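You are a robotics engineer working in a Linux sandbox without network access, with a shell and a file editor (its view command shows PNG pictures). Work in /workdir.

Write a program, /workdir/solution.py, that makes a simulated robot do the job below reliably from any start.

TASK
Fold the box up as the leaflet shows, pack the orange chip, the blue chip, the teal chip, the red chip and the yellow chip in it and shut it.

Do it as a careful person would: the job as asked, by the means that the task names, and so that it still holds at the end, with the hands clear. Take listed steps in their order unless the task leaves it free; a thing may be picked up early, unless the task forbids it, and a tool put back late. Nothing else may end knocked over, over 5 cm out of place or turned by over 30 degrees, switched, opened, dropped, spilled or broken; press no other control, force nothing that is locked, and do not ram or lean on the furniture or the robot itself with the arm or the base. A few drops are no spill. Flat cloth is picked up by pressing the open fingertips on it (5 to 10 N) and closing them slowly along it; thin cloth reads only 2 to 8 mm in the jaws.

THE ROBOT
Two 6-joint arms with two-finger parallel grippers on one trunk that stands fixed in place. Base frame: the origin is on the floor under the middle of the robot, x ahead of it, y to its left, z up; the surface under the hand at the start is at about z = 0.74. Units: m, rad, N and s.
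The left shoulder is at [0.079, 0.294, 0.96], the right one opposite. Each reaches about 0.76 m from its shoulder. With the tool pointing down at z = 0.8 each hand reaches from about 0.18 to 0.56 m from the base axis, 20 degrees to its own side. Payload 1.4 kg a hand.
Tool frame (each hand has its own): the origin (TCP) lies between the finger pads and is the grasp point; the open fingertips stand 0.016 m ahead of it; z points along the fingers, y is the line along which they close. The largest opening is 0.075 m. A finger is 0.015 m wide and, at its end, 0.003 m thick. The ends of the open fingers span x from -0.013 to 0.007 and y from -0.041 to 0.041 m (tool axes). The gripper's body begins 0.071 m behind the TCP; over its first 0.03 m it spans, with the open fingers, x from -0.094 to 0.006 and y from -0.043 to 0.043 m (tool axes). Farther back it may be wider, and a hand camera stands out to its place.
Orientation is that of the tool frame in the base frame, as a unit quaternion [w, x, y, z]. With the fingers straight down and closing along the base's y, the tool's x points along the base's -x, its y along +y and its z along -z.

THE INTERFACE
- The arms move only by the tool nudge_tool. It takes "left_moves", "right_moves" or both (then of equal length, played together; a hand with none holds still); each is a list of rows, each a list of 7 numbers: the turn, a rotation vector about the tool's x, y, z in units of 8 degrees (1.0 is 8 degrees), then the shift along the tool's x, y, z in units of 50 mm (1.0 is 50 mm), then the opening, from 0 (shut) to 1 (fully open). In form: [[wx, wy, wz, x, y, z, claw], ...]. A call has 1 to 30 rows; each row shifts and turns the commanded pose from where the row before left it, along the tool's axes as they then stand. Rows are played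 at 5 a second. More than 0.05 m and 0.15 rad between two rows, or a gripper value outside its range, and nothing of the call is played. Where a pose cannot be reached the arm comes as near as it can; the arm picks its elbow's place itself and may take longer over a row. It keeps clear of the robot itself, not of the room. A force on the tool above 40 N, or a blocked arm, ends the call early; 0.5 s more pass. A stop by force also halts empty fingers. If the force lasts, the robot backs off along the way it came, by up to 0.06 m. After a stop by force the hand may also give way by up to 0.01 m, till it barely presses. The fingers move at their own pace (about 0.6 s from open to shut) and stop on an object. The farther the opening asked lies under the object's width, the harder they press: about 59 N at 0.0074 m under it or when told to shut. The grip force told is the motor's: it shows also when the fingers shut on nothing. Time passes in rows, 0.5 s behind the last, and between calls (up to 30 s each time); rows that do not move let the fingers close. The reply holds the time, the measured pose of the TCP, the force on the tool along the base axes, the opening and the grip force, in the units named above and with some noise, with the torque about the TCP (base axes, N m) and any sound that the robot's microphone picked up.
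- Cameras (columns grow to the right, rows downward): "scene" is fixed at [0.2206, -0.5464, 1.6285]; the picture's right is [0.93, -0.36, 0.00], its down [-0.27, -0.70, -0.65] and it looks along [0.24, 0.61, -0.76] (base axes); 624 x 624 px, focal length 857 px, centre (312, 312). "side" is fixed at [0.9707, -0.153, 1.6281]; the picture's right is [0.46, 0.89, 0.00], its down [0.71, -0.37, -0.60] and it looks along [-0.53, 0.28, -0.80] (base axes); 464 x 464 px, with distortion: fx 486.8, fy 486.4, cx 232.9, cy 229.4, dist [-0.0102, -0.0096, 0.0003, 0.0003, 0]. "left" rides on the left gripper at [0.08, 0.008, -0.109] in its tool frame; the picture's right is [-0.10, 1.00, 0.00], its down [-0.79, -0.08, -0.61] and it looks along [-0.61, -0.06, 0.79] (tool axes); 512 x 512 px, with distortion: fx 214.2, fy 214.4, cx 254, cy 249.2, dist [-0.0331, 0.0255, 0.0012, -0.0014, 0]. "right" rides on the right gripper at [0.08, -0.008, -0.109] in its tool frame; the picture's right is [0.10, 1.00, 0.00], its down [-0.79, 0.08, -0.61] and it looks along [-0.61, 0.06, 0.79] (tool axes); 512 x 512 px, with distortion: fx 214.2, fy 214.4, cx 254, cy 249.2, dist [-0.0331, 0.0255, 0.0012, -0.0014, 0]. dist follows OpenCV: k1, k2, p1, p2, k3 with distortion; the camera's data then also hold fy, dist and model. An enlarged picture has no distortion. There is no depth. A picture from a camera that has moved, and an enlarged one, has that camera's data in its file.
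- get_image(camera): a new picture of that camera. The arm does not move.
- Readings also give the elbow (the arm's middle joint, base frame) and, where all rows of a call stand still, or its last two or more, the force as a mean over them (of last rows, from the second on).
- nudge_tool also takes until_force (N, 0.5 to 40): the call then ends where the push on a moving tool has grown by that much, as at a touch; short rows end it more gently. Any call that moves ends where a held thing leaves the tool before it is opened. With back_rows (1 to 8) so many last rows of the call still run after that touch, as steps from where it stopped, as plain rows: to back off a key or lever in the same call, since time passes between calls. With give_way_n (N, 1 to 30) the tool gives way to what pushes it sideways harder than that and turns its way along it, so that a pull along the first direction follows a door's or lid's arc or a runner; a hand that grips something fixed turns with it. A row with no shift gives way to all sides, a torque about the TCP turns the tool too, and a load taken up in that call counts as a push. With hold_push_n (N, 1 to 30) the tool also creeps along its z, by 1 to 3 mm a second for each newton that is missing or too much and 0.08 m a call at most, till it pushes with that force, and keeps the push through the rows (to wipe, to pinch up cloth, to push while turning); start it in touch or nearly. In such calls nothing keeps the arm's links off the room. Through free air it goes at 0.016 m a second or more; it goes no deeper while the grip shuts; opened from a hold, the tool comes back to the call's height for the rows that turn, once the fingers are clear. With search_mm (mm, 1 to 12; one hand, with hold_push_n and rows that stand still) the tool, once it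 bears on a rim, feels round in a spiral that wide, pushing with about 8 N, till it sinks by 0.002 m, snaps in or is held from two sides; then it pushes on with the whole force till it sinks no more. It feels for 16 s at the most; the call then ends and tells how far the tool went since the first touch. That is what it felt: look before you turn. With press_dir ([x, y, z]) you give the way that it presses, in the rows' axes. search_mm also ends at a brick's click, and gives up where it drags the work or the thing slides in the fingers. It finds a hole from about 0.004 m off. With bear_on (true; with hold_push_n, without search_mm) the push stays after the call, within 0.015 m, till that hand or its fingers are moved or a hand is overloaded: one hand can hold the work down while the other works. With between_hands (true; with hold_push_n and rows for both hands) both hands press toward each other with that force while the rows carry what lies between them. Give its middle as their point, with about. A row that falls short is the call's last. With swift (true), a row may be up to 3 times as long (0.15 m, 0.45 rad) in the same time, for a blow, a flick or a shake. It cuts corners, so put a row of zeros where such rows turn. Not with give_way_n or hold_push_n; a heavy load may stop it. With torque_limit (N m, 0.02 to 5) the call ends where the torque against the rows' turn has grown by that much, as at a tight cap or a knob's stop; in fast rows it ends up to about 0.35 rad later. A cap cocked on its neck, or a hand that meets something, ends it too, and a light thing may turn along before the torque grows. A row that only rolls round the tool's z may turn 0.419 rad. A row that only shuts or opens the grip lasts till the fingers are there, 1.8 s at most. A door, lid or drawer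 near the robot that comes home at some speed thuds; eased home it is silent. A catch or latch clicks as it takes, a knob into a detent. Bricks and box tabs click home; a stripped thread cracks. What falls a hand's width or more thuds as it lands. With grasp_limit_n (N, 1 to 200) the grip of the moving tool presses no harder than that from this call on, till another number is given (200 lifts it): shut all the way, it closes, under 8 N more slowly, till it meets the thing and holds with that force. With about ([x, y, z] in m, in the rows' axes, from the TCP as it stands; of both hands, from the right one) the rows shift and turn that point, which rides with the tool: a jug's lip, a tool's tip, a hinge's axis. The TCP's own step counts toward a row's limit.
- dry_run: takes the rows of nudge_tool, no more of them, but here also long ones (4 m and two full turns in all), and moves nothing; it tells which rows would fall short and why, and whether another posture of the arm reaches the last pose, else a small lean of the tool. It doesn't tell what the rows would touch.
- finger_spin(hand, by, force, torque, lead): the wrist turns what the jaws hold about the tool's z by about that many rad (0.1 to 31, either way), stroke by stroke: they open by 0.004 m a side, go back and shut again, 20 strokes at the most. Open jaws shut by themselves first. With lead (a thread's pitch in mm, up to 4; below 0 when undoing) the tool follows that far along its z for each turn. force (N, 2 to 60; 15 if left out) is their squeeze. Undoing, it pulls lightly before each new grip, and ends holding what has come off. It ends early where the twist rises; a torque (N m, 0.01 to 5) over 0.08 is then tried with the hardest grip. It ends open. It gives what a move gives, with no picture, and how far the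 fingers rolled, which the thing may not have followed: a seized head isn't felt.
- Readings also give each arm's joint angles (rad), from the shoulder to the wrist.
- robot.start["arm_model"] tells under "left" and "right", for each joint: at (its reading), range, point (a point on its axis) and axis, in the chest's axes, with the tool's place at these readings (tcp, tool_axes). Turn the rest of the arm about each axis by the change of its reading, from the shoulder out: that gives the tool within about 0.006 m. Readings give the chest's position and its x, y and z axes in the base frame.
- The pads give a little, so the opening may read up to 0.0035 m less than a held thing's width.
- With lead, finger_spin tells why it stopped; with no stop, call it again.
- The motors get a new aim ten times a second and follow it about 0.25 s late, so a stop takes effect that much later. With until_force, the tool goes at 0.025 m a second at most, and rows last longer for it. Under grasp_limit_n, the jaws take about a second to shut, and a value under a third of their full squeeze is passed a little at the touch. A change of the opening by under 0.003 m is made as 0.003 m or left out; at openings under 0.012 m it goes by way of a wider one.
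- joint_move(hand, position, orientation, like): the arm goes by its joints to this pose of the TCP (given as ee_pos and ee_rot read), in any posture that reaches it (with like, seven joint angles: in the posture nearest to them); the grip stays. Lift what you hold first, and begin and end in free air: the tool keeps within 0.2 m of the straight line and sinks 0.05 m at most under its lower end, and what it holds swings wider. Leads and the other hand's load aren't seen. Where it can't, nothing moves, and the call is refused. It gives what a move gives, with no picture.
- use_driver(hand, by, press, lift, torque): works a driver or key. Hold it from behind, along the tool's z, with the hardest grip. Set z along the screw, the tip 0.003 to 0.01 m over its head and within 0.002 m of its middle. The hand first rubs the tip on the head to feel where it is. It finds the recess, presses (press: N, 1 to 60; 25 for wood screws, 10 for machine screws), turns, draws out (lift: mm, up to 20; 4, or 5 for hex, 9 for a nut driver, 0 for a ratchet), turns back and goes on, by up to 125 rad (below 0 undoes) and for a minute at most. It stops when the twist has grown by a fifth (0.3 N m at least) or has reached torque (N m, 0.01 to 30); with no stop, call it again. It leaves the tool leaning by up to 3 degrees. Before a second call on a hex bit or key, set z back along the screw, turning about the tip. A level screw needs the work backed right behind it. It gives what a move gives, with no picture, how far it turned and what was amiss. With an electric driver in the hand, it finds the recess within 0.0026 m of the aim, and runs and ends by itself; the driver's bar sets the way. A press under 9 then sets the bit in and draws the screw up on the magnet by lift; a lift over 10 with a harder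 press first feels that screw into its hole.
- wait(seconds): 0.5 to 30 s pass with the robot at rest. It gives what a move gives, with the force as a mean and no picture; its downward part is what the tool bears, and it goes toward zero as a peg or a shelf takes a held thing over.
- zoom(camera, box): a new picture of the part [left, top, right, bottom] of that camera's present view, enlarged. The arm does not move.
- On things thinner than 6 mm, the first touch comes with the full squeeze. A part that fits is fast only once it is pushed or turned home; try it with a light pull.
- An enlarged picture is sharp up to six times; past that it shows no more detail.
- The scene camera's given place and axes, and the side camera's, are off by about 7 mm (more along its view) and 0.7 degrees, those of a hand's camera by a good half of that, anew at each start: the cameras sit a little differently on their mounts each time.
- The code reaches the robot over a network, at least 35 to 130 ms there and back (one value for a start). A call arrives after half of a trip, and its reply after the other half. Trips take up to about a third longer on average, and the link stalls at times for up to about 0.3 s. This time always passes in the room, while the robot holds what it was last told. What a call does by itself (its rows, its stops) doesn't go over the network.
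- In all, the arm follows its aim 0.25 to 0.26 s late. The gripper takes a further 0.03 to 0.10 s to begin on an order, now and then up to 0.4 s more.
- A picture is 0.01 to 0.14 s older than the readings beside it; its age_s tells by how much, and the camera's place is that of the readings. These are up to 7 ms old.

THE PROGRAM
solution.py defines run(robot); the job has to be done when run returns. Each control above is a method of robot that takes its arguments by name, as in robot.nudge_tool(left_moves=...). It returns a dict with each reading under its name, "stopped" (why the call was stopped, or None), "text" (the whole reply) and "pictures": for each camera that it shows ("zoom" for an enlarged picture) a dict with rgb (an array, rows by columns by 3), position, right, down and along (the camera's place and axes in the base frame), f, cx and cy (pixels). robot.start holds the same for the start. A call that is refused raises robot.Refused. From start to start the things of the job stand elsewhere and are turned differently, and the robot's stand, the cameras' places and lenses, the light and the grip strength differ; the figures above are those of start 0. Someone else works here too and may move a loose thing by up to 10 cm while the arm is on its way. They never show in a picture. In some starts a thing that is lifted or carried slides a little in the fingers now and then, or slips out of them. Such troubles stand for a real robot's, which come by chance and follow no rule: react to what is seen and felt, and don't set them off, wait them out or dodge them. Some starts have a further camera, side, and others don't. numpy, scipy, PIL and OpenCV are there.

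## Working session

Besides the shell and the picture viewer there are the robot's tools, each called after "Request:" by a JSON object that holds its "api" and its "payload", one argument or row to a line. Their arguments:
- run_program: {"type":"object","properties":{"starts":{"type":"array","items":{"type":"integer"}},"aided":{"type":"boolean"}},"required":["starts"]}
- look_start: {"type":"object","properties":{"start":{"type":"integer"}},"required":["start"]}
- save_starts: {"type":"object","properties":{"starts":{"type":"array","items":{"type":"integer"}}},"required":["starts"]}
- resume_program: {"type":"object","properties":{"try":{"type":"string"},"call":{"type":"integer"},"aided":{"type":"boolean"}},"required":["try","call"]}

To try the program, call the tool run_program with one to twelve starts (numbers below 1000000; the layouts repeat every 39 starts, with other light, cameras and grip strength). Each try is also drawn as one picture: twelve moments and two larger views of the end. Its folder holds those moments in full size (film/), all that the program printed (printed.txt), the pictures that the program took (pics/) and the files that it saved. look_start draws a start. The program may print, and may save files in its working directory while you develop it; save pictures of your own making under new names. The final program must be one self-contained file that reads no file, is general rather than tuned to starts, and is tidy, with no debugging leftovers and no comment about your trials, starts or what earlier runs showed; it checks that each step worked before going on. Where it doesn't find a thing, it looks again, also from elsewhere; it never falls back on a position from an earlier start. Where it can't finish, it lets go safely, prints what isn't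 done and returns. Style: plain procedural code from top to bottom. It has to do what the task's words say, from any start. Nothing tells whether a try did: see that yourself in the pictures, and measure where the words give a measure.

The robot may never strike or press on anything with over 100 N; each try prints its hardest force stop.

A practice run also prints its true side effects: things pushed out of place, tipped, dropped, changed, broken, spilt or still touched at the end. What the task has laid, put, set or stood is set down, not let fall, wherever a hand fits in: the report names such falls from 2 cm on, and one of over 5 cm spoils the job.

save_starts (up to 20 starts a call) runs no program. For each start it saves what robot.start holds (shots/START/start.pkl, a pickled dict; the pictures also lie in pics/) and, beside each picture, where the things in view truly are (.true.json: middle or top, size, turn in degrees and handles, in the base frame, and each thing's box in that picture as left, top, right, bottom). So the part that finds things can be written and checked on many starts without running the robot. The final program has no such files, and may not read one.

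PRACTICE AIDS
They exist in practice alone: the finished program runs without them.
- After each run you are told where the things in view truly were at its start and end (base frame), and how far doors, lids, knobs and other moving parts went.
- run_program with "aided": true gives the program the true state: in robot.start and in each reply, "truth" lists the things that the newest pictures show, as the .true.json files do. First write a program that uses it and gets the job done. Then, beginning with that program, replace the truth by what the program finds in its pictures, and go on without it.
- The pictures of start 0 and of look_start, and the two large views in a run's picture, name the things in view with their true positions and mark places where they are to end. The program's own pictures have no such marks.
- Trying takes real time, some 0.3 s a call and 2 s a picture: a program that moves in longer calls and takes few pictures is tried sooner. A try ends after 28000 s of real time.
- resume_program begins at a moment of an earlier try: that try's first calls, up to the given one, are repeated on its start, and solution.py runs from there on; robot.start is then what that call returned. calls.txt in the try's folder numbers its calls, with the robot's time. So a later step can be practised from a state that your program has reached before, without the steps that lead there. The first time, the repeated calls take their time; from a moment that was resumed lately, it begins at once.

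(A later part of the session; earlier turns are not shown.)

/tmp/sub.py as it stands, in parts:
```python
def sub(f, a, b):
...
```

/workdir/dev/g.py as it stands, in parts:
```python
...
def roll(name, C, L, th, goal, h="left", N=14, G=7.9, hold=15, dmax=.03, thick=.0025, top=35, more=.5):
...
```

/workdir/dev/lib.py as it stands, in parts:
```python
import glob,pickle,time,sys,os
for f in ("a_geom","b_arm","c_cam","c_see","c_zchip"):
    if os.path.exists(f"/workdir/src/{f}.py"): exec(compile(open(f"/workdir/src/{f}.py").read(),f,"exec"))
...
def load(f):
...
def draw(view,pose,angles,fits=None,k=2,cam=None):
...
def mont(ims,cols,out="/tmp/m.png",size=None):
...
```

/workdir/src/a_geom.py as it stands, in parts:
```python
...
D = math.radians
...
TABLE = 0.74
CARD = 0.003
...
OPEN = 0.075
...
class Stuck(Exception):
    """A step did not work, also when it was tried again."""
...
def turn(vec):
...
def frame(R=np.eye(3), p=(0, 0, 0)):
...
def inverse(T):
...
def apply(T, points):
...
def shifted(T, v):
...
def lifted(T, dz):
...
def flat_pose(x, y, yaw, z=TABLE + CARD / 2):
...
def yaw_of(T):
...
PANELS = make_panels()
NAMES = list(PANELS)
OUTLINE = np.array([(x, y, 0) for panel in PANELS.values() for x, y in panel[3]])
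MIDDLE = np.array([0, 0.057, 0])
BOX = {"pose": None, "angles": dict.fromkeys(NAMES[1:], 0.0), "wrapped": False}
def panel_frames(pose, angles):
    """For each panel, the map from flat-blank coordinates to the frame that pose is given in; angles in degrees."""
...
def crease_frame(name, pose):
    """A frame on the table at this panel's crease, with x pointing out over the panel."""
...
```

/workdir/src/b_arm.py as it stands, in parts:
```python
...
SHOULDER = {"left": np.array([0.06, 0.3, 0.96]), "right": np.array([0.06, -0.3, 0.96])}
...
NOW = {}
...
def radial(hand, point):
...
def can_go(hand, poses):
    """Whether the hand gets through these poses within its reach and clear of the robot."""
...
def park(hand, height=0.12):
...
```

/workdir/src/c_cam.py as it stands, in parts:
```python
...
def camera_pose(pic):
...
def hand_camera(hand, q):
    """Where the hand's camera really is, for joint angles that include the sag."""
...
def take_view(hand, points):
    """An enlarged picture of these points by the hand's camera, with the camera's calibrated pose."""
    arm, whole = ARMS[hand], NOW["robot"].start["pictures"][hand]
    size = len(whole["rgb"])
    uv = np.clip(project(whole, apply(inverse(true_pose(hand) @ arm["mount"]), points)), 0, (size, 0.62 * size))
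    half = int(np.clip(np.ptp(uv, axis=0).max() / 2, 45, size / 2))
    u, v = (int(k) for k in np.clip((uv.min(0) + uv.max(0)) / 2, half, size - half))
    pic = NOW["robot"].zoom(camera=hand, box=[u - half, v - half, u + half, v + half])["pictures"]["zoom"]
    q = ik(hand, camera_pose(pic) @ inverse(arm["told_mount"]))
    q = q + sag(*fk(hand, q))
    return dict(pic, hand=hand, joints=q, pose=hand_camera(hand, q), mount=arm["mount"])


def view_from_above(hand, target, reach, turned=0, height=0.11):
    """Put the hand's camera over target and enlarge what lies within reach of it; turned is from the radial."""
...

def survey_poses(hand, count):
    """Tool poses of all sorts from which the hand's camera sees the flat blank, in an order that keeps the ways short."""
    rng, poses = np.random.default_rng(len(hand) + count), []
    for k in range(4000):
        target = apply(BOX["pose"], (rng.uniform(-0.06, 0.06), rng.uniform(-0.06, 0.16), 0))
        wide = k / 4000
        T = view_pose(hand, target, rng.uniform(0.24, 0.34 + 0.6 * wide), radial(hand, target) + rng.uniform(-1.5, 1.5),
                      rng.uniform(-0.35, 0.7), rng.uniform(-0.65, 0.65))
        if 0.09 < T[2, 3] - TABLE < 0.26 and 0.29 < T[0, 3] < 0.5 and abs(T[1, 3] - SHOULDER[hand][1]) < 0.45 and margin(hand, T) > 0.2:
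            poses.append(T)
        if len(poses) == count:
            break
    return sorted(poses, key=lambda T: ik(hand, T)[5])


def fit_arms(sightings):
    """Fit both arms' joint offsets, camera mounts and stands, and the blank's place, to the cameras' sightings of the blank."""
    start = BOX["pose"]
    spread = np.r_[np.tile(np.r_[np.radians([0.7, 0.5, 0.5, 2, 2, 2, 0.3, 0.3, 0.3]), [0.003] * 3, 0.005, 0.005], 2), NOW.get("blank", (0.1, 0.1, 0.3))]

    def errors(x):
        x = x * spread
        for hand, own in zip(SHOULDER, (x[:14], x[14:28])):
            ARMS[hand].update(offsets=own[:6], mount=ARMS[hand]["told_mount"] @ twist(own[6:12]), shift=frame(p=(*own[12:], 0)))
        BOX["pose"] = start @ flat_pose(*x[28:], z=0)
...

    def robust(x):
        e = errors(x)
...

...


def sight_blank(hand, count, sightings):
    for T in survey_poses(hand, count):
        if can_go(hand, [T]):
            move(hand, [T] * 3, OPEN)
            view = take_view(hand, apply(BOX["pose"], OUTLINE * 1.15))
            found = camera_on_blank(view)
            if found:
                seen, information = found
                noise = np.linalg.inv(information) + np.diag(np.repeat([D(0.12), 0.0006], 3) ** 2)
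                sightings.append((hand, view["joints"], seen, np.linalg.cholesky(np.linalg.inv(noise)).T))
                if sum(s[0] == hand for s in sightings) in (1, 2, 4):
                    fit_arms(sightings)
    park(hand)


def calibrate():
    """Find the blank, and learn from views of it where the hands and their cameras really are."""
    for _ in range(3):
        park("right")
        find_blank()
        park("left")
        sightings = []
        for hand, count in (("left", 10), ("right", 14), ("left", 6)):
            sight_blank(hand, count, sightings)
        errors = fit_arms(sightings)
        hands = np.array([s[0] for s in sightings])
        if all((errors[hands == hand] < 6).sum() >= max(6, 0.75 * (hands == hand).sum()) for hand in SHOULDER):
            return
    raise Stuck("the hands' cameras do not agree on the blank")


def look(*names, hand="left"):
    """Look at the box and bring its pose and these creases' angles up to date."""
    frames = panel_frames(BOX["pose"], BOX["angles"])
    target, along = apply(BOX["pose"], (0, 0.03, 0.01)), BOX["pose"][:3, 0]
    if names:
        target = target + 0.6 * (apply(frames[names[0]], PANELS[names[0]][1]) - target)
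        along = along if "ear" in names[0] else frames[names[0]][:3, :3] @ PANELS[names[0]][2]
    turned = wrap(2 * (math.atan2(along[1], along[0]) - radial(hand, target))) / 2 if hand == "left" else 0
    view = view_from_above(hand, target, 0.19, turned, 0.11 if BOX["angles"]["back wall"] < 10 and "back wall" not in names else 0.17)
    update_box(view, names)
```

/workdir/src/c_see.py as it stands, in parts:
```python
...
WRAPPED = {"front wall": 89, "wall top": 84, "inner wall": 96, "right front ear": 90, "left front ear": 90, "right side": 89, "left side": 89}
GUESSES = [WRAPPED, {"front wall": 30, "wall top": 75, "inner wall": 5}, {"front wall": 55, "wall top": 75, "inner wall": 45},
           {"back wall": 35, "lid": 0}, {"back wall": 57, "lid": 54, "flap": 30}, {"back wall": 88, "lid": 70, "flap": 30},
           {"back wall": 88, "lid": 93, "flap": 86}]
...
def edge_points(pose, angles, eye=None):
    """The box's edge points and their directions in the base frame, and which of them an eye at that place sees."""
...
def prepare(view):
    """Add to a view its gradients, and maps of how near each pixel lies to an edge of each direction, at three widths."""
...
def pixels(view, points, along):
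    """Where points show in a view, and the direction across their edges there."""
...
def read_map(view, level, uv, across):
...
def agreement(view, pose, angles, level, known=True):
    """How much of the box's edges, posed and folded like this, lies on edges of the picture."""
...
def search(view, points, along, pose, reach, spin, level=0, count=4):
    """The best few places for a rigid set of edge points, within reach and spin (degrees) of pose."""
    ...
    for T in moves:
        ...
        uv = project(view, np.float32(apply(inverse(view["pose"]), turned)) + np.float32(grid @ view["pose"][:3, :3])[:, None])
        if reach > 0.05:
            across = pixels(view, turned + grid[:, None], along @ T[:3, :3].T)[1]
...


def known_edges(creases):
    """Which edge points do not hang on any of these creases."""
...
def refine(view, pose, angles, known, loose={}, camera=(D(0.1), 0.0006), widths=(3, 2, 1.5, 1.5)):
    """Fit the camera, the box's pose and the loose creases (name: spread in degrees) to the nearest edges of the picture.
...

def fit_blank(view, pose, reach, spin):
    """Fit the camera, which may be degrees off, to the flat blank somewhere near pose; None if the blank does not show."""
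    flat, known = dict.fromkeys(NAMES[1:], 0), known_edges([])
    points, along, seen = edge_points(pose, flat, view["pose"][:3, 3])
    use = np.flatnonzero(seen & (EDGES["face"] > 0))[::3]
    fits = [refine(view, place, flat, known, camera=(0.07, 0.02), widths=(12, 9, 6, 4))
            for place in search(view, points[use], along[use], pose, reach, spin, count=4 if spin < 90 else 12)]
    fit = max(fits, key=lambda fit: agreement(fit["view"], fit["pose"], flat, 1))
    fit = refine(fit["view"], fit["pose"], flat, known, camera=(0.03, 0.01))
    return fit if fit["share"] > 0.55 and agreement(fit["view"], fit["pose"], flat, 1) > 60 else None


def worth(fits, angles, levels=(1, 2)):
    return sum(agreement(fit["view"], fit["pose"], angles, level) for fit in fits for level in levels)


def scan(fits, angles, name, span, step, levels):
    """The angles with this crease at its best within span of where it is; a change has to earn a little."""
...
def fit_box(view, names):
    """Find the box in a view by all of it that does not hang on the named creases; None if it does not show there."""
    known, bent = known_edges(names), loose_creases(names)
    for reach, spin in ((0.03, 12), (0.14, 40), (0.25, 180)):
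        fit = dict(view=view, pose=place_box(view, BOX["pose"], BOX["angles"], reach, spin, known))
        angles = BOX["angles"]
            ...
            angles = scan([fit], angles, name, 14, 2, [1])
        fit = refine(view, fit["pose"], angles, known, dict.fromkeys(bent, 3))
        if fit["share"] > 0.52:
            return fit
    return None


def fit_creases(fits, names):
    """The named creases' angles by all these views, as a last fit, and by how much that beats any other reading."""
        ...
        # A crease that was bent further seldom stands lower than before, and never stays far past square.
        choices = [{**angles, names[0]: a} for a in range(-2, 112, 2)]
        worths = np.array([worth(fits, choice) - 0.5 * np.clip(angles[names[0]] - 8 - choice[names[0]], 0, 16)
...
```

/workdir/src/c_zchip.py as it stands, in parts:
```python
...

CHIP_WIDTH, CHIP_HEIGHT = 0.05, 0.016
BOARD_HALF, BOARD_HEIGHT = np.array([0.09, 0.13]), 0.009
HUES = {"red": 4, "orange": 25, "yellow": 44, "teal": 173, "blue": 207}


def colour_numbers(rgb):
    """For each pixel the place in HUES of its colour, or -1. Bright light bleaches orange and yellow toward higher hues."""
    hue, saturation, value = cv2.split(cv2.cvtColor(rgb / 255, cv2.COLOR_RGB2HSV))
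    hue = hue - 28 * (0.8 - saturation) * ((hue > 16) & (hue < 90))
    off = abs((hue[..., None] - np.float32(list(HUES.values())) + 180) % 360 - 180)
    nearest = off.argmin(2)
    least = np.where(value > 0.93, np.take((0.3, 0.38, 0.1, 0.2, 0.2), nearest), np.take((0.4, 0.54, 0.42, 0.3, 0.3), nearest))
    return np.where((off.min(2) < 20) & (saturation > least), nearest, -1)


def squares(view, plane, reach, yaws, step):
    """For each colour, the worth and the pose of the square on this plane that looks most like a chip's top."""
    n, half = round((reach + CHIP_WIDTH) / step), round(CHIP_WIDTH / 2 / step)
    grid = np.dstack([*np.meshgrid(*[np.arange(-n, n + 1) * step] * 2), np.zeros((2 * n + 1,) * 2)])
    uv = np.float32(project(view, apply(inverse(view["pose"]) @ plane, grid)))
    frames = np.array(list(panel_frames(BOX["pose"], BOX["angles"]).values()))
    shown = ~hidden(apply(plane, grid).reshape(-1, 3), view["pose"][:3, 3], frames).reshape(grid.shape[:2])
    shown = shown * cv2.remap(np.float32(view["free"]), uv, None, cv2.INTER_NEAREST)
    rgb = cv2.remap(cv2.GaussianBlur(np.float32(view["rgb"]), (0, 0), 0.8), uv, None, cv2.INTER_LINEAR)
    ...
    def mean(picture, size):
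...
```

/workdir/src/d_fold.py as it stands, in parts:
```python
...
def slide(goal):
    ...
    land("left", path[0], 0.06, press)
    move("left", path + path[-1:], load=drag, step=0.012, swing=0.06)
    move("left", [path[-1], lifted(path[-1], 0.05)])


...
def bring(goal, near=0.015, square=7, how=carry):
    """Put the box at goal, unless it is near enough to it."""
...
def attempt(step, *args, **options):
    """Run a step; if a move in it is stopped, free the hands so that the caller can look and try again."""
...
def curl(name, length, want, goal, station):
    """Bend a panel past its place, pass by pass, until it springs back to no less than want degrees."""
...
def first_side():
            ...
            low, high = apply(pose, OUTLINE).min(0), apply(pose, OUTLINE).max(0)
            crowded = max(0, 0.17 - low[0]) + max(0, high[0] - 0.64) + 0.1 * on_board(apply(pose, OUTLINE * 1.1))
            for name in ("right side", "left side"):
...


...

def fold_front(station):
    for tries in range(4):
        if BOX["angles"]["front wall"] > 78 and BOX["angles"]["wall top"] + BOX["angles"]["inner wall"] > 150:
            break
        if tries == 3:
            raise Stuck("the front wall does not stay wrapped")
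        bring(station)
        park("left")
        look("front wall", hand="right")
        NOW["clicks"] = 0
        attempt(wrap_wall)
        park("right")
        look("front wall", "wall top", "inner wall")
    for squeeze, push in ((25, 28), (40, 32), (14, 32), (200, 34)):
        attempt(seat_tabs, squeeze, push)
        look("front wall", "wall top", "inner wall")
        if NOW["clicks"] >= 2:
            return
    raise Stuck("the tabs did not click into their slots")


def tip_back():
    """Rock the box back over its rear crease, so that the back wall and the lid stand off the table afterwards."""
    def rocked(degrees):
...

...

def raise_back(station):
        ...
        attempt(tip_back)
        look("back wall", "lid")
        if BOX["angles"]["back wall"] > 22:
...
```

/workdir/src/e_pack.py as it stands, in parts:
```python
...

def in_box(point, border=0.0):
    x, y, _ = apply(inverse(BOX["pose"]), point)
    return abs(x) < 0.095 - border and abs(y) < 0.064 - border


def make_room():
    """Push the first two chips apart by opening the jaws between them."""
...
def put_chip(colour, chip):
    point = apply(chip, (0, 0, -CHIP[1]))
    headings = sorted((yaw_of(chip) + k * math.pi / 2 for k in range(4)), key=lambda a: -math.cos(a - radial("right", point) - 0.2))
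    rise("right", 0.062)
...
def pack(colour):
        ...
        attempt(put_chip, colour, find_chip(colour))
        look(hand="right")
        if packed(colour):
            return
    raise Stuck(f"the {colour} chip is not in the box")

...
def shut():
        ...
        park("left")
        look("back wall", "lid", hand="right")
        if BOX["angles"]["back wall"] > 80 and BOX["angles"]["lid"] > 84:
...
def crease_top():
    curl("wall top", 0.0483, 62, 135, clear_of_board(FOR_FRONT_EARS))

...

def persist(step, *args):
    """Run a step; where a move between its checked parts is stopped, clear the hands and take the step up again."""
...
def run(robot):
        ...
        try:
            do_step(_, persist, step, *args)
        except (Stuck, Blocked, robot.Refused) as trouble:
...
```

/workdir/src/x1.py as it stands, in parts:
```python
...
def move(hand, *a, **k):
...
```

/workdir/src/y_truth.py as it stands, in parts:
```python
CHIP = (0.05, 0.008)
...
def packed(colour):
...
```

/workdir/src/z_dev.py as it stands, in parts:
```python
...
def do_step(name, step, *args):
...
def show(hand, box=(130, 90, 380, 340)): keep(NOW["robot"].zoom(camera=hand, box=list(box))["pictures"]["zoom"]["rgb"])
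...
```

```bash
cd /workdir/src; mkdir -p ../old; cp *.py ../old/; python3 - <<'P'
exec(open('/tmp/sub.py').read())
# ---- c_cam: cut the parts that need the seeing code and move them behind it
s=open('c_cam.py').read(); a=s.index("def survey_poses"); tail=s[a:]; open('c_cam.py','w').write(s[:a].rstrip()+"\n")
sub('c_cam.py','''    return dict(pic, hand=hand, joints=q, pose=hand_camera(hand, q), mount=arm["mount"])''','''    return prepare(dict(pic, hand=hand, joints=q, pose=hand_camera(hand, q), mount=arm["mount"]))''')
fit=tail[:tail.index("def sight_blank")].replace('NOW.get("blank", (0.1, 0.1, 0.3))','0.1, 0.1, 0.3')
open('c_to_look.py','w').write('''# ---------------------------------------------------------------- calibrating and looking

def find_blank():
    """Look over the table's left half, from one place after another, until the flat blank shows."""
    for x, y, turned in ((0.42, 0.2, 0), (0.42, 0.2, 0.8), (0.42, 0.38, 0), (0.45, 0.05, -0.5), (0.55, 0.25, 0)):
        view = attempt(view_from_above, "left", np.array([x, y, TABLE]), 0.3, turned, 0.16)
        fit = view and fit_blank(view, flat_pose(x, y - MIDDLE[1], 0), 0.2, 180)
        if fit:
            BOX["pose"] = shifted(fit["pose"], (view["pose"] - fit["view"]["pose"])[:3, 3] * (1, 1, 0))
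            return
    raise Stuck("the blank is not to be seen")


'''+fit+'''def sight_blank(hand, count, sightings):
    for T in survey_poses(hand, count):
        if can_go(hand, [T]):
            move(hand, [T] * 3, OPEN)
            view = take_view(hand, apply(BOX["pose"], OUTLINE * 1.15))
            fit = fit_blank(view, BOX["pose"], 0.07, 12)
            if fit:
                noise = np.linalg.inv(fit["information"][:6, :6]) + np.diag(np.repeat([D(0.12), 0.0006], 3) ** 2)
                sightings.append((hand, view["joints"], inverse(fit["pose"]) @ fit["view"]["pose"], np.linalg.cholesky(np.linalg.inv(noise)).T))
                if sum(s[0] == hand for s in sightings) in (1, 2, 4):
                    fit_arms(sightings)
    park(hand)


def calibrate():
    """Find the blank, and learn from views of it where the hands and their cameras really are."""
    for _ in range(3):
        park("right")
        find_blank()
        park("left")
        sightings = []
        for hand, count in (("left", 10), ("right", 14), ("left", 6)):
            sight_blank(hand, count, sightings)
        if len(sightings) >= 12:
            errors, hands = fit_arms(sightings), np.array([s[0] for s in sightings])
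            if all((errors[hands == hand] < 6).sum() >= max(6, 0.75 * (hands == hand).sum()) for hand in SHOULDER):
                return
    raise Stuck("the hands' cameras do not agree on the blank")


def viewpoints(hand, names):
    """Where to aim for these creases, and the turns from the radial to look from: first across the crease, then unlike that."""
    target = apply(BOX["pose"], (0, 0.03, 0.01))
    if not names:
        return target, [0, 0.6, -0.6, 0]
    crease = apply(panel_frames(BOX["pose"], BOX["angles"])[names[0]], PANELS[names[0]][1])
    target = target + 0.7 * (crease - target)
    if hand == "right" or "ear" in names[0]:
        return target, [0, 0.6, -0.6, 0]
    across = {turned: math.cos(radial(hand, target) + turned - yaw_of(crease_frame(names[0], BOX["pose"]))) for turned in (0, 0.5, -0.5, 1, -1)}
    first = max(across, key=lambda turned: abs(across[turned]) + 0.25 * (across[turned] < 0) - 0.25 * abs(turned))
    return target, [first] + sorted(across, key=lambda turned: -abs(across[turned] - across[first]) - 0.2 * abs(turned - first))[:3]


def look(*names, hand="left"):
    """Bring the box's pose and these creases' angles up to date, looking again from elsewhere in doubt. Gives the last view."""
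    height, fits = 0.11 if BOX["angles"]["back wall"] < 10 and "back wall" not in names else 0.17, []
    for k in range(4):
        target, turns = viewpoints(hand, names)
        view = attempt(view_from_above, hand, target, 0.19 if fits or k == 0 else 0.28, turns[k], height)
        found = view and fit_box(view, names)
        if not found:
            continue
        doubt = np.linalg.norm((found["pose"] - BOX["pose"])[:3, 3]) > 0.05 or found["share"] < 0.56
        fits.append(found)
        fit, lead = fit_creases(fits, names) if names else (found, math.inf)
        BOX["pose"] = fit["pose"]
        if not doubt and lead > 10 or len(fits) == 3:
            break
    if not fits:
        raise Stuck("the box is not to be seen")
    BOX["angles"] = fit["angles"]
    return fit["view"]


def find_board():
    """Find the chips, and under them their board."""
    middle = np.array([0.42, -0.08, TABLE + BOARD_HEIGHT + CHIP_HEIGHT])
    for turned in (0, 0.5, -0.5, 0):
        view = view_from_above("right", middle, 0.24, turned)
        seen = squares(view, flat_pose(*middle[:2], 0, middle[2]), 0.26, np.radians(range(0, 90, 6)), 0.002)
        seen = {colour: pose[:3, 3] for colour, (worth, pose) in seen.items() if worth > 0.28}
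        CHIPS.update(seen)
        if seen:
            middle = np.median(list(seen.values()), 0)
            BOARD["pose"], share = fit_board(view, middle)
            if len(seen) == len(HUES) and share > 0.4:
                break
    park("right")
    if not BOARD:
        raise Stuck("the chips are not to be seen")


def find_chip(colour):
    """The pose of a chip's underside: from close by where it was last seen, else from farther off and from other sides."""
    places = [(CHIPS.get(colour, BOARD["pose"][:3, 3]), 0.13, 0), (BOARD["pose"][:3, 3], 0.24, 0.5), (BOX["pose"][:3, 3], 0.2, 0),
              (BOARD["pose"][:3, 3], 0.24, -0.5), (np.array([0.42, 0.05, TABLE]), 0.28, 0), (np.array([0.42, -0.3, TABLE]), 0.28, 0)]
    for middle, reach, turned in places:
        for _ in range(2):
            view = attempt(view_from_above, "right", middle, reach, turned, 0.11 if middle[1] < 0.1 else 0.17)
            chip = view and sight_chip(view, colour, middle, reach)
            if chip is None:
                break
            CHIPS[colour] = chip[:3, 3]
            if reach < 0.15 or in_box(CHIPS[colour]):
                return chip
            middle, reach = CHIPS[colour], 0.13
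    raise Stuck(f"the {colour} chip is not to be seen")
''')
sub('c_see.py','''    for reach, spin in ((0.03, 12), (0.14, 40), (0.25, 180)):
        fit = dict(''','''    fits = []
    for reach, spin, least in ((0.03, 12, 0.6), (0.14, 40, 0.48), (0.25, 180, 0.6)):
        fit = dict(''')
sub('c_see.py','''        fit = refine(view, fit["pose"], angles, known, dict.fromkeys(bent, 3))
        if fit["share"] > 0.52:
            return fit
''','''        fits.append(refine(view, fit["pose"], angles, known, dict.fromkeys(bent, 3)))
        fit = max(fits, key=lambda fit: agreement(fit["view"], fit["pose"], fit["angles"], 1, known))
        if fit["share"] > least:
            return fit
''')
sub('c_see.py','''range(-2, 112, 2)]''','''range(-2, 112, 1 if names[0] == "back wall" else 2)]''')
sub('c_zchip.py','(0.3, 0.38, 0.1, 0.2, 0.2)','(0.3, 0.28, 0.1, 0.2, 0.2)')
sub('c_zchip.py','''"blue": 207}
''','''"blue": 207}
BOARD = {}
CHIPS = {}


def in_box(point, border=0.0):
    x, y, _ = apply(inverse(BOX["pose"]), point)
    return abs(x) < 0.095 - border and abs(y) < 0.064 - border


def on_board(points):
    """The share of these points that lie over the chips' board."""
    return (abs(apply(inverse(BOARD["pose"]), points)[:, :2]) < BOARD_HALF).all(1).mean()


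def bed(point):
    """The height of the underside of a chip that lies here."""
    if in_box(point):
        return TABLE + CARD
    return TABLE + BOARD_HEIGHT * min(1, 1.4 * on_board([point + (x, y, 0) for x in (-0.02, 0, 0.02) for y in (-0.02, 0, 0.02)]))
''')
open('c_zchip.py','a').write('''

def sight_chip(view, colour, near, reach):
    """The pose of this chip's underside, if the view shows it within reach of near. Bare wood and card can pass for a dull orange."""
    pose = flat_pose(*near[:2], 0)
    for reach, yaws, step in ((reach, range(0, 90, 6), 0.002), (0.014, range(-6, 7, 3), 0.002), (0.003, range(-3, 4), 0.001)):
        pose[2, 3] = bed(pose[:3, 3]) + CHIP_HEIGHT
        worth, pose = squares(view, pose, reach, np.radians(yaws), step).get(colour, (0, pose))
    return lifted(pose, -CHIP_HEIGHT) if worth > {"orange": 0.3, "yellow": 0.25, "red": 0.2}.get(colour, 0.12) else None


def fit_board(view, middle):
    """The pose of the board that lies about here, and the share of its outline that shows on edges."""
    corners = np.array([(1, -1, 0), (1, 1, 0), (-1, 1, 0), (-1, -1, 0)]) * np.r_[BOARD_HALF, 0]
    sides = np.roll(corners, -1, 0) - corners
    points, along = np.concatenate([corners + t * sides for t in np.arange(0.025, 1, 0.05)]), np.tile(sides * 4, (20, 1))

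    def outline(pose):
        return apply(pose, points), along @ pose[:3, :3].T

    start = flat_pose(*middle[:2], 0, TABLE + BOARD_HEIGHT)
    poses = search(view, *outline(start), start, 0.07, 90, 1, 6)
    shares = [read_map(view, 1, *pixels(view, *outline(pose))).mean() / 0.7 for pose in poses]
    return poses[int(np.argmax(shares))], max(shares)
''')
os_=__import__('os'); os_.rename('c_zchip.py','c_see_chips.py'); os_.rename('c_see.py','c_see_box.py')
# ---- folding
sub('d_fold.py','''    move("left", path + path[-1:], load=drag, step=0.012, swing=0.06)
''','''    move("left", path + path[-1:], load=drag, step=0.012, swing=0.06)
    BOX["pose"] = shifted(BOX["pose"], way / 1.1)
''')
sub('d_fold.py','''0.1 * on_board(apply(pose, OUTLINE * 1.1))''','''0.1 * (on_board(apply(pose, OUTLINE * 1.1)) > 0)''')
s=open('d_fold.py').read(); a=s.index("def fold_front(station)"); b=s.index("def tip_back")
open('d_fold.py','w').write(s[:a]+'''def fold_front(station):
    def wrapped():
        return BOX["angles"]["front wall"] > 78 and BOX["angles"]["wall top"] + BOX["angles"]["inner wall"] > 150

    pushes = [(25, 28), (40, 32), (14, 32), (200, 34)]
    for _ in range(7):
        if not wrapped():
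            bring(station)
            park("left")
            look("front wall", hand="right")
            NOW["clicks"] = 0
            attempt(wrap_wall)
            park("right")
        elif pushes:
            attempt(seat_tabs, *pushes.pop(0))
        look("front wall", "wall top", "inner wall")
        if wrapped() and NOW["clicks"] >= 2:
            BOX.update(wrapped=True, angles={**BOX["angles"], **WRAPPED})
            return
    raise Stuck("the tabs did not click into their slots" if wrapped() else "the front wall does not stay wrapped")


'''+s[b:].replace('look("back wall", "lid")','look("back wall")'))
# ---- packing
sub('e_pack.py','''def in_box(point, border=0.0):
    x, y, _ = apply(inverse(BOX["pose"]), point)
    return abs(x) < 0.095 - border and abs(y) < 0.064 - border


''','')
sub('e_pack.py','''    point = apply(chip, (0, 0, -CHIP[1]))
''','''    point = chip[:3, 3]
''')
sub('e_pack.py','CHIP[0]','CHIP_WIDTH')
sub('e_pack.py','''        look(hand="right")
        if packed(colour):
            return
''','''        chip = sight_chip(look(hand="right"), colour, BOX["pose"][:3, 3], 0.06)
        if chip is not None and in_box(chip[:3, 3], 0.015):
            return
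''')
sub('e_pack.py','''        look("back wall", "lid", hand="right")''','''        BOX["angles"].update(GUESSES[-1])
        look("back wall", "lid", "flap", hand="right")''')
sub('e_pack.py','do_step(_, persist, step, *args)','persist(step, *args)')
sub('e_pack.py','curl("wall top", 0.0483, 62,','curl("wall top", 0.0483, 64,')
P
rm y_truth.py; sed -i 's/("a_geom","b_arm","c_cam","c_see","c_zchip")/("a_geom","b_arm","c_cam","c_see_box","c_see_chips","c_to_look")/' ../dev/lib.py
cat > ../dev/t7.py <<'P'
exec(open('/workdir/dev/lib.py').read())
import json
# board fit on board views, global blank search on first cal views and start pictures
for f in sorted(glob.glob("/workdir/runs/0[789]*/views/00[89]*.pkl")+glob.glob("/workdir/runs/0[789]*/views/010*.pkl")):
    d=load(f)
    if d["kind"]!="board": continue
    v=prepare(d["view"]); c=np.array([t["centre"] for t in d["truth"] if t["name"].endswith(" chip")]); t0=time.time(); p,s=fit_board(v,np.median(c,0)); b=[t for t in d["truth"] if "board" in t["name"]]
    print(f[14:],p[:2,3].round(3),round(math.degrees(yaw_of(p))),round(s,2),round(time.time()-t0,1),[(t["centre"],t["yaw"],t["size"]) for t in b])
ok=0; n=0
for r in sorted(glob.glob("/workdir/runs/0[789]*/views")):
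    for f in sorted(glob.glob(r+"/*.pkl"))[:1]:
        d=load(f)
        if d["kind"]!="cal": continue
        t0=time.time(); fit=fit_blank(prepare(d["view"]),flat_pose(.42,.143,0),.2,180); n+=1
        print(f[14:],round(time.time()-t0,1),fit and (((fit["pose"]-d["true_pose"])[:2,3]*1000+(d["view"]["pose"]-fit["view"]["pose"])[:2,3]*1000).round(),round(math.degrees(yaw_of(inverse(d["true_pose"])@fit["pose"]))),round(fit["share"],2)))
P
cd ../runs; export OMP_NUM_THREADS=1; python3 ../dev/t7.py
```

```text
088_start0/views/0100.pkl [ 0.429 -0.084] -90 0.69 3.1 [([0.434, -0.077, 0.744], 90.0, [0.18, 0.26, 0.009])]
088_start23/views/0099.pkl [0.467 0.05 ] 68 0.62 1.6 [([0.469, 0.052, 0.744], 67.0, [0.18, 0.26, 0.009])]
088_start29/views/0100.pkl [ 0.372 -0.188] -86 0.52 4.9 [([0.37, -0.183, 0.744], -86.0, [0.18, 0.26, 0.009])]
088_start38/views/0099.pkl [ 0.336 -0.117] 83 0.55 5.4 [([0.336, -0.115, 0.744], 83.0, [0.18, 0.26, 0.009])]
094_start17/views/0099.pkl [ 0.466 -0.067] -87 0.78 1.0 [([0.464, -0.065, 0.744], -87.0, [0.18, 0.26, 0.009])]
094_start29/views/0100.pkl [ 0.373 -0.187] -86 0.57 1.9 [([0.37, -0.183, 0.744], -86.0, [0.18, 0.26, 0.009])]
094_start6/views/0099.pkl [ 0.487 -0.136] -81 0.77 1.1 [([0.485, -0.139, 0.744], -81.0, [0.18, 0.26, 0.009])]
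094_start9/views/0099.pkl [ 0.517 -0.175] -82 0.76 1.5 [([0.514, -0.172, 0.744], 97.0, [0.18, 0.26, 0.009])]
078_start12/views/0006.pkl 10.4 None
079_start12/views/0006.pkl 8.9 None
079_start35/views/0006.pkl 5.1 (array([-11.,  12.]), 2, np.float64(0.91))
079_start4/views/0006.pkl 5.6 (array([ 5., -3.]), 1, np.float64(0.88))
079_start9/views/0006.pkl 8.9 (array([-8.,  5.]), -3, np.float64(0.82))
088_start0/views/0006.pkl 4.4 (array([13., -7.]), 7, np.float64(0.63))
088_start23/views/0006.pkl 15.8 (array([ 2., -6.]), -1, np.float64(0.93))
088_start29/views/0006.pkl 7.4 (array([ 1., -1.]), -1, np.float64(0.92))
088_start38/views/0006.pkl 16.5 (array([6., 5.]), -3, np.float64(0.87))
094_start17/views/0006.pkl 3.1 (array([29., -0.]), 6, np.float64(0.94))
094_start29/views/0006.pkl 7.9 (array([ 1., -3.]), -1, np.float64(0.91))
094_start6/views/0006.pkl 4.8 (array([-3.,  8.]), 1, np.float64(0.94))
094_start9/views/0006.pkl 7.6 (array([-4.,  6.]), -1, np.float64(0.83))
```

```bash
cd /workdir/runs; export OMP_NUM_THREADS=1; sed -i 's/if reach > 0.05:/if reach > 0.1:/' ../src/c_see_box.py; python3 - <<'P'
exec(open('/workdir/dev/lib.py').read())
ims=[]; flat=dict.fromkeys(NAMES[1:],0); known=known_edges([])
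for f in ("079_start12/views/0006.pkl","088_start0/views/0006.pkl","094_start17/views/0006.pkl"):
    d=load(f); v=prepare(d["view"]); pose=flat_pose(.42,.143,0)
    points, along, seen = edge_points(pose, flat, v["pose"][:3, 3]); use = np.flatnonzero(seen & (EDGES["face"] > 0))[::3]
    places=search(v, points[use], along[use], pose, .2, 180, count=12)
    fits=[refine(v, p, flat, known, camera=(0.07, 0.02), widths=(12, 9, 6, 4)) for p in places+[d["true_pose"]]]
    print(round(v["f"]),[(int(np.linalg.norm((p-d["true_pose"])[:2,3])*1000),round(math.degrees(yaw_of(inverse(p)@d["true_pose"]))),round(agreement(q["view"],q["pose"],flat,1))) for p,q in zip(places+[d["true_pose"]],fits)])
    ims.append(draw(v,d["true_pose"],flat,k=1))
mont(ims,3,size=500)
P
```

```text
306 [(17, -1, 46), (143, -10, 14), (152, 5, 21), (173, 45, 16), (161, 54, 8), (71, 174, 6), (57, 3, 13), (220, -157, 17), (215, 23, 9), (230, 23, 7), (31, 172, 17), (147, 72, 10), (0, 0, 5)]
270 [(242, 170, 57), (272, -21, 23), (248, -15, 40), (331, -61, 5), (402, 124, 14), (280, 146, 23), (45, -7, 110), (317, 143, 20), (334, -53, 30), (248, 159, 22), (274, -149, 23), (248, 170, 19), (0, 0, -14)]
270 [(31, -6, 190), (18, 177, 66), (291, -28, 51), (316, 159, 37), (291, 149, 32), (382, -67, 30), (276, 143, 21), (316, 70, 17), (273, 52, 21), (334, 82, 24), (295, 27, 20), (365, -64, 17), (0, 0, -13)]
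```

View /tmp/m.png

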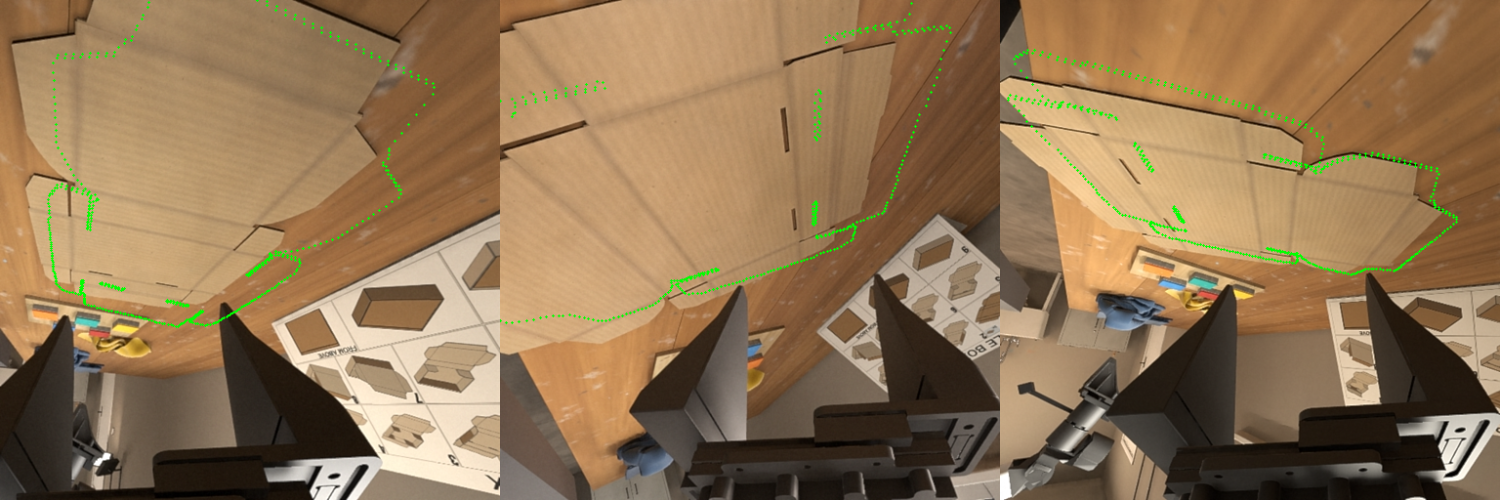

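```bash
cd /workdir/src; export OMP_NUM_THREADS=1; python3 - <<'P'
s=open('c_see_box.py').read(); a=s.index("def fit_blank"); b=s.index("def worth(")
open('c_see_box.py','w').write(s[:a]+'''def fit_blank(view, pose, reach, spin):
    """Fit the camera, which may be degrees off, to the flat blank somewhere near pose; None if the blank does not show."""
    flat, known = dict.fromkeys(NAMES[1:], 0), known_edges([])
    points, along, seen = edge_points(pose, flat, view["pose"][:3, 3])
    use = np.flatnonzero(seen & (EDGES["face"] > 0))[::3]
    for tilt in ((0, 0), (1, 0), (-1, 0), (0, 1), (0, -1)):
        tilted = dict(view, pose=view["pose"] @ frame(turn(D(4) * np.array([*tilt, 0]))))
        fits = [refine(tilted, place, flat, known, camera=(0.07, 0.02), widths=(16, 12, 9, 6, 4))
                for place in search(tilted, points[use], along[use], pose, reach, spin, count=3 if spin < 90 else 10)]
        fit = max(fits, key=lambda fit: agreement(fit["view"], fit["pose"], flat, 1))
        fit = refine(fit["view"], fit["pose"], flat, known, camera=(0.03, 0.01), widths=(4, 3, 2, 1.5, 1.5))
        if fit["share"] > 0.7 and agreement(fit["view"], fit["pose"], flat, 1) > 60:
            return fit
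    return None


'''+s[b:])
P
cat > ../dev/t8.py <<'P'
exec(open('/workdir/dev/lib.py').read())
from multiprocessing import Pool
def one(run):
    ds=[d for d in map(load,sorted(glob.glob(run+"/views/*.pkl"))[:34]) if d["kind"]=="cal"]; rng=np.random.default_rng(1); P=ds[0]["true_pose"]; out=[]; t=time.time()
    for d in ds[::2]:
        v=prepare(d["view"]); g=fit_blank(v,P,.07,12); v=dict(v,pose=camera_pose(v)); f=fit_blank(v,P@flat_pose(*rng.normal(0,.015,2),rng.normal(0,.05),0),.07,12)
        out.append("-" if not f else "?" if not g else "%.0f"%(1000*np.linalg.norm((inverse(f["pose"])@f["view"]["pose"]-inverse(g["pose"])@g["view"]["pose"])[:3,3])))
    return run[14:]+" "+" ".join(out)+f" t={(time.time()-t)/len(out):.1f}"
with Pool(2) as p: print("\n".join(p.map(one,[r for a in sys.argv[1:] for r in sorted(glob.glob("/workdir/runs/"+a))])))
P
cd ../runs; time python3 ../dev/t8.py '094*' '088*' '079*'
```

```text
094_start17 0 0 0 0 0 0 1 - 0 0 0 0 0 0 2 t=0.6
094_start29 0 0 1 1 3 0 0 0 0 0 0 0 0 0 0 t=0.5
094_start6 0 0 0 0 0 0 0 0 0 0 0 0 0 0 0 t=0.5
094_start9 0 0 4 0 0 0 0 0 0 0 0 0 0 0 0 t=0.6
088_start0 1 0 0 0 4 2 0 0 0 0 0 0 3 0 9 t=0.5
088_start23 0 0 0 0 0 0 0 0 0 3 0 0 0 0 0 t=0.5
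088_start29 0 0 0 1 3 0 2 0 0 1 0 0 0 0 0 t=0.5
088_start38 0 0 0 0 0 0 0 0 0 0 0 0 0 0 0 t=0.5
079_start12 0 0 6 8 0 2 0 0 0 0 0 0 0 0 0 t=0.6
079_start35 0 0 1 0 0 0 0 0 0 0 0 0 0 0 0 t=0.8
079_start4 0 0 15 2 0 - - - 0 - 0 0 0 0 0 t=0.7
079_start9 0 5 4 0 0 0 0 0 2 0 0 0 0 0 4 t=0.5
real	0m53.684s
user	1m38.572s
sys	0m4.073s
```

Request:
{"api": "run_program", "payload": {
  "starts": [40,42],
  "aided": true
}}

```text
start 40: the program ran to its end; ended at 1504 s after 816 calls; force stops 0; side effects: none; picture: runs/098_start40/film.png
truly, at the start (base frame, m): box middle [0.409, 0.159, 0.741], turned -87.0 degrees; orange chip middle [0.575, -0.228, 0.757], turned 78.0 degrees; box inside top [0.411, 0.16, 0.743], turned -87.0 degrees; blue chip middle [0.555, -0.13, 0.757], turned 73.0 degrees; teal chip middle [0.49, -0.205, 0.757], turned 75.0 degrees; red chip middle [0.47, -0.107, 0.757], turned 79.0 degrees; yellow chip middle [0.405, -0.182, 0.757], turned 72.0 degrees; box right front ear middle [0.322, 0.035, 0.741], turned to -0.0 degrees (shut 90.0, open 0.0); box inner wall middle [0.266, 0.151, 0.741], turned to 0.0 degrees (shut 90.0, open 0.0); box wall top middle [0.292, 0.152, 0.741], turned to -0.0 degrees (shut 90.0, open 0.0); box front wall middle [0.317, 0.154, 0.741], turned to -0.0 degrees (shut 90.0, open 0.0); box right side middle [0.416, 0.04, 0.741], turned to 0.0 degrees (shut 90.0, open 0.0); box left front ear middle [0.308, 0.273, 0.741], turned to -0.0 degrees (shut 90.0, open 0.0); blue work shorts middle [0.399, -0.669, 0.773], its own corners (two of the hem, then the upper outer ends) [[0.353, -0.659, 0.741], [0.362, -0.788, 0.741], [0.466, -0.787, 0.746], [0.492, -0.639, 0.742]], the middle of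 its top edge [0.419, -0.745, 0.741], 18% lying open; box left side middle [0.402, 0.278, 0.741], turned to 0.0 degrees (shut 90.0, open 0.0); box right back ear middle [0.507, 0.046, 0.741], turned to 0.0 degrees (shut 90.0, open 0.0)
truly, at the end (base frame, m): box middle [0.355, 0.231, 0.741], turned 21.0 degrees; orange chip middle [0.575, -0.228, 0.757], turned 78.0 degrees; box inside top [0.354, 0.233, 0.743], turned 21.0 degrees; blue chip middle [0.555, -0.13, 0.757], turned 73.0 degrees; teal chip middle [0.49, -0.205, 0.757], turned 75.0 degrees; red chip middle [0.47, -0.107, 0.757], turned 79.0 degrees; yellow chip middle [0.405, -0.182, 0.757], turned 72.0 degrees; box lid flap middle [0.261, 0.474, 0.742], turned to 0.1 degrees (shut 90.0, open 0.0); box right lid wing middle [0.391, 0.44, 0.742], turned to 0.2 degrees (shut 90.0, open 0.0); box lid middle [0.29, 0.398, 0.742], turned to -0.0 degrees (shut 90.0, open 0.0); box right back ear middle [0.399, 0.323, 0.766], turned to 80.9 degrees (shut 90.0, open 0.0); chip board middle [0.501, -0.162, 0.744], turned 75.0 degrees; yellow cloth middle [0.561, -0.359, 0.757], its own corners [[0.549, -0.377, 0.754], [0.437, -0.355, 0.749], [0.601, -0.299, 0.741], [0.676, -0.405, 0.741]], 28% lying open; box back wall middle [0.322, 0.317, 0.742], turned to 0.0 degrees (shut 90.0, open 0.0); box left lid wing middle [0.188, 0.361, 0.742], turned to 0.2 degrees (shut 90.0, open 0.0); box left back ear middle [0.26, 0.268, 0.768], turned to 83.6 degrees (shut 90.0, open 0.0)
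truly, parts that move: box right front ear turns from 90 (shut) to 0 (open) degrees: -0 at the start, -23.1 to 143.1 on the way, 79.2 at the end; box inner wall turns from 90 (shut) to 0 (open) degrees: 0 at the start, -2.4 to 13.8 on the way, -0.7 at the end; box wall top turns from 90 (shut) to 0 (open) degrees: -0 at the start, -0 to 117.3 on the way, 17.9 at the end; box front wall turns from 90 (shut) to 0 (open) degrees: -0 at the start, -0.2 to 2.9 on the way, 0 at the end; box right side turns from 90 (shut) to 0 (open) degrees: 0 at the start, 0 to 144.3 on the way, 84.2 at the end; box left front ear turns from 90 (shut) to 0 (open) degrees: -0 at the start, -1.4 to 141.4 on the way, 83.1 at the end; box left side turns from 90 (shut) to 0 (open) degrees: 0 at the start, 0 to 134.9 on the way, 79.8 at the end; box right back ear turns from 90 (shut) to 0 (open) degrees: 0 at the start, -23.1 to 137.8 on the way, 80.9 at the end
Stopped: the front wall does not stay wrapped. Not done: fold the front wall, crease the wings and the flap, raise the back wall, put the box ready, pack the orange chip, pack the blue chip, pack the teal chip, pack the red chip, pack the yellow chip, shut the lid.

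start 42: the program ran to its end; ended at 1877 s after 953 calls; force stops 8, the hardest at 40 N; side effects: none; picture: runs/098_start42/film.png
truly, at the start (base frame, m): box middle [0.392, 0.213, 0.741], turned -5.0 degrees; orange chip middle [0.501, -0.165, 0.757], turned 101.0 degrees; box inside top [0.392, 0.215, 0.743], turned -5.0 degrees; blue chip middle [0.444, -0.082, 0.757], turned 96.0 degrees; teal chip middle [0.413, -0.178, 0.757], turned 98.0 degrees; red chip middle [0.357, -0.095, 0.757], turned 102.0 degrees; yellow chip middle [0.326, -0.19, 0.757], turned 95.0 degrees; chip board middle [0.407, -0.133, 0.744], turned 98.0 degrees; box left front ear middle [0.266, 0.129, 0.741], turned to -0.0 degrees (shut 90.0, open 0.0); box wall top middle [0.382, 0.096, 0.741], turned to -0.0 degrees (shut 90.0, open 0.0); box left side middle [0.273, 0.223, 0.741], turned to 0.0 degrees (shut 90.0, open 0.0); box inner wall middle [0.38, 0.071, 0.741], turned to 0.0 degrees (shut 90.0, open 0.0); box front wall middle [0.384, 0.122, 0.741], turned to -0.0 degrees (shut 90.0, open 0.0); yellow cloth middle [0.461, -0.309, 0.757], its own corners [[0.449, -0.327, 0.754], [0.337, -0.305, 0.749], [0.501, -0.249, 0.741], [0.576, -0.355, 0.741]], 28% lying open; box left back ear middle [0.28, 0.313, 0.741], turned to 0.0 degrees (shut 90.0, open 0.0); box right front ear middle [0.503, 0.11, 0.741], turned to -0.0 degrees (shut 90.0, open 0.0)
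truly, at the end (base frame, m): box middle [0.365, 0.188, 0.741], turned -26.0 degrees; orange chip middle [0.33, 0.246, 0.751], turned 150.0 degrees; box inside top [0.366, 0.189, 0.743], turned -26.0 degrees; blue chip middle [0.433, 0.195, 0.751], turned 157.0 degrees; teal chip middle [0.379, 0.218, 0.751], turned 154.0 degrees; red chip middle [0.327, 0.181, 0.751], turned 154.0 degrees; yellow chip middle [0.39, 0.151, 0.751], turned 153.0 degrees; yellow cloth middle [0.461, -0.309, 0.757], its own corners [[0.449, -0.327, 0.754], [0.337, -0.305, 0.749], [0.501, -0.249, 0.741], [0.576, -0.355, 0.741]], 28% lying open; chip board middle [0.407, -0.133, 0.744], turned 98.0 degrees; box left back ear middle [0.33, 0.279, 0.764], turned to 89.4 degrees (shut 90.0, open 0.0); box back wall middle [0.396, 0.251, 0.764], turned to 87.4 degrees (shut 90.0, open 0.0); box left lid wing middle [0.285, 0.233, 0.767], turned to 88.4 degrees (shut 90.0, open 0.0); box left side middle [0.279, 0.231, 0.764], turned to 89.6 degrees (shut 90.0, open 0.0); box lid middle [0.368, 0.194, 0.784], turned to 95.2 degrees (shut 90.0, open 0.0); blue work shorts middle [0.299, -0.619, 0.773], its own corners (two of the hem, then the upper outer ends) [[0.253, -0.609, 0.741], [0.262, -0.738, 0.741], [0.366, -0.737, 0.746], [0.392, -0.589, 0.742]], the middle of its top edge [0.319, -0.695, 0.741], 18% lying open; box right back ear middle [0.458, 0.216, 0.764], turned to 89.5 degrees (shut 90.0, open 0.0)
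truly, parts that move: box left front ear turns from 90 (shut) to 0 (open) degrees: -0 at the start, -3.3 to 140.8 on the way, 89.6 at the end; box wall top turns from 90 (shut) to 0 (open) degrees: -0 at the start, -0 to 119.7 on the way, 85.8 at the end; box left side turns from 90 (shut) to 0 (open) degrees: 0 at the start, 0 to 136 on the way, 89.6 at the end; box inner wall turns from 90 (shut) to 0 (open) degrees: 0 at the start, -1.3 to 107.5 on the way, 94.7 at the end; box front wall turns from 90 (shut) to 0 (open) degrees: -0 at the start, -0.3 to 90.6 on the way, 89.4 at the end; box left back ear turns from 90 (shut) to 0 (open) degrees: 0 at the start, -3.3 to 143 on the way, 89.4 at the end; box right front ear turns from 90 (shut) to 0 (open) degrees: -0 at the start, -17.2 to 139.2 on the way, 89.6 at the end; box back wall turns from 90 (shut) to 0 (open) degrees: -0 at the start, -0.3 to 90.7 on the way, 87.4 at the end
The box is folded, packed and shut.
```

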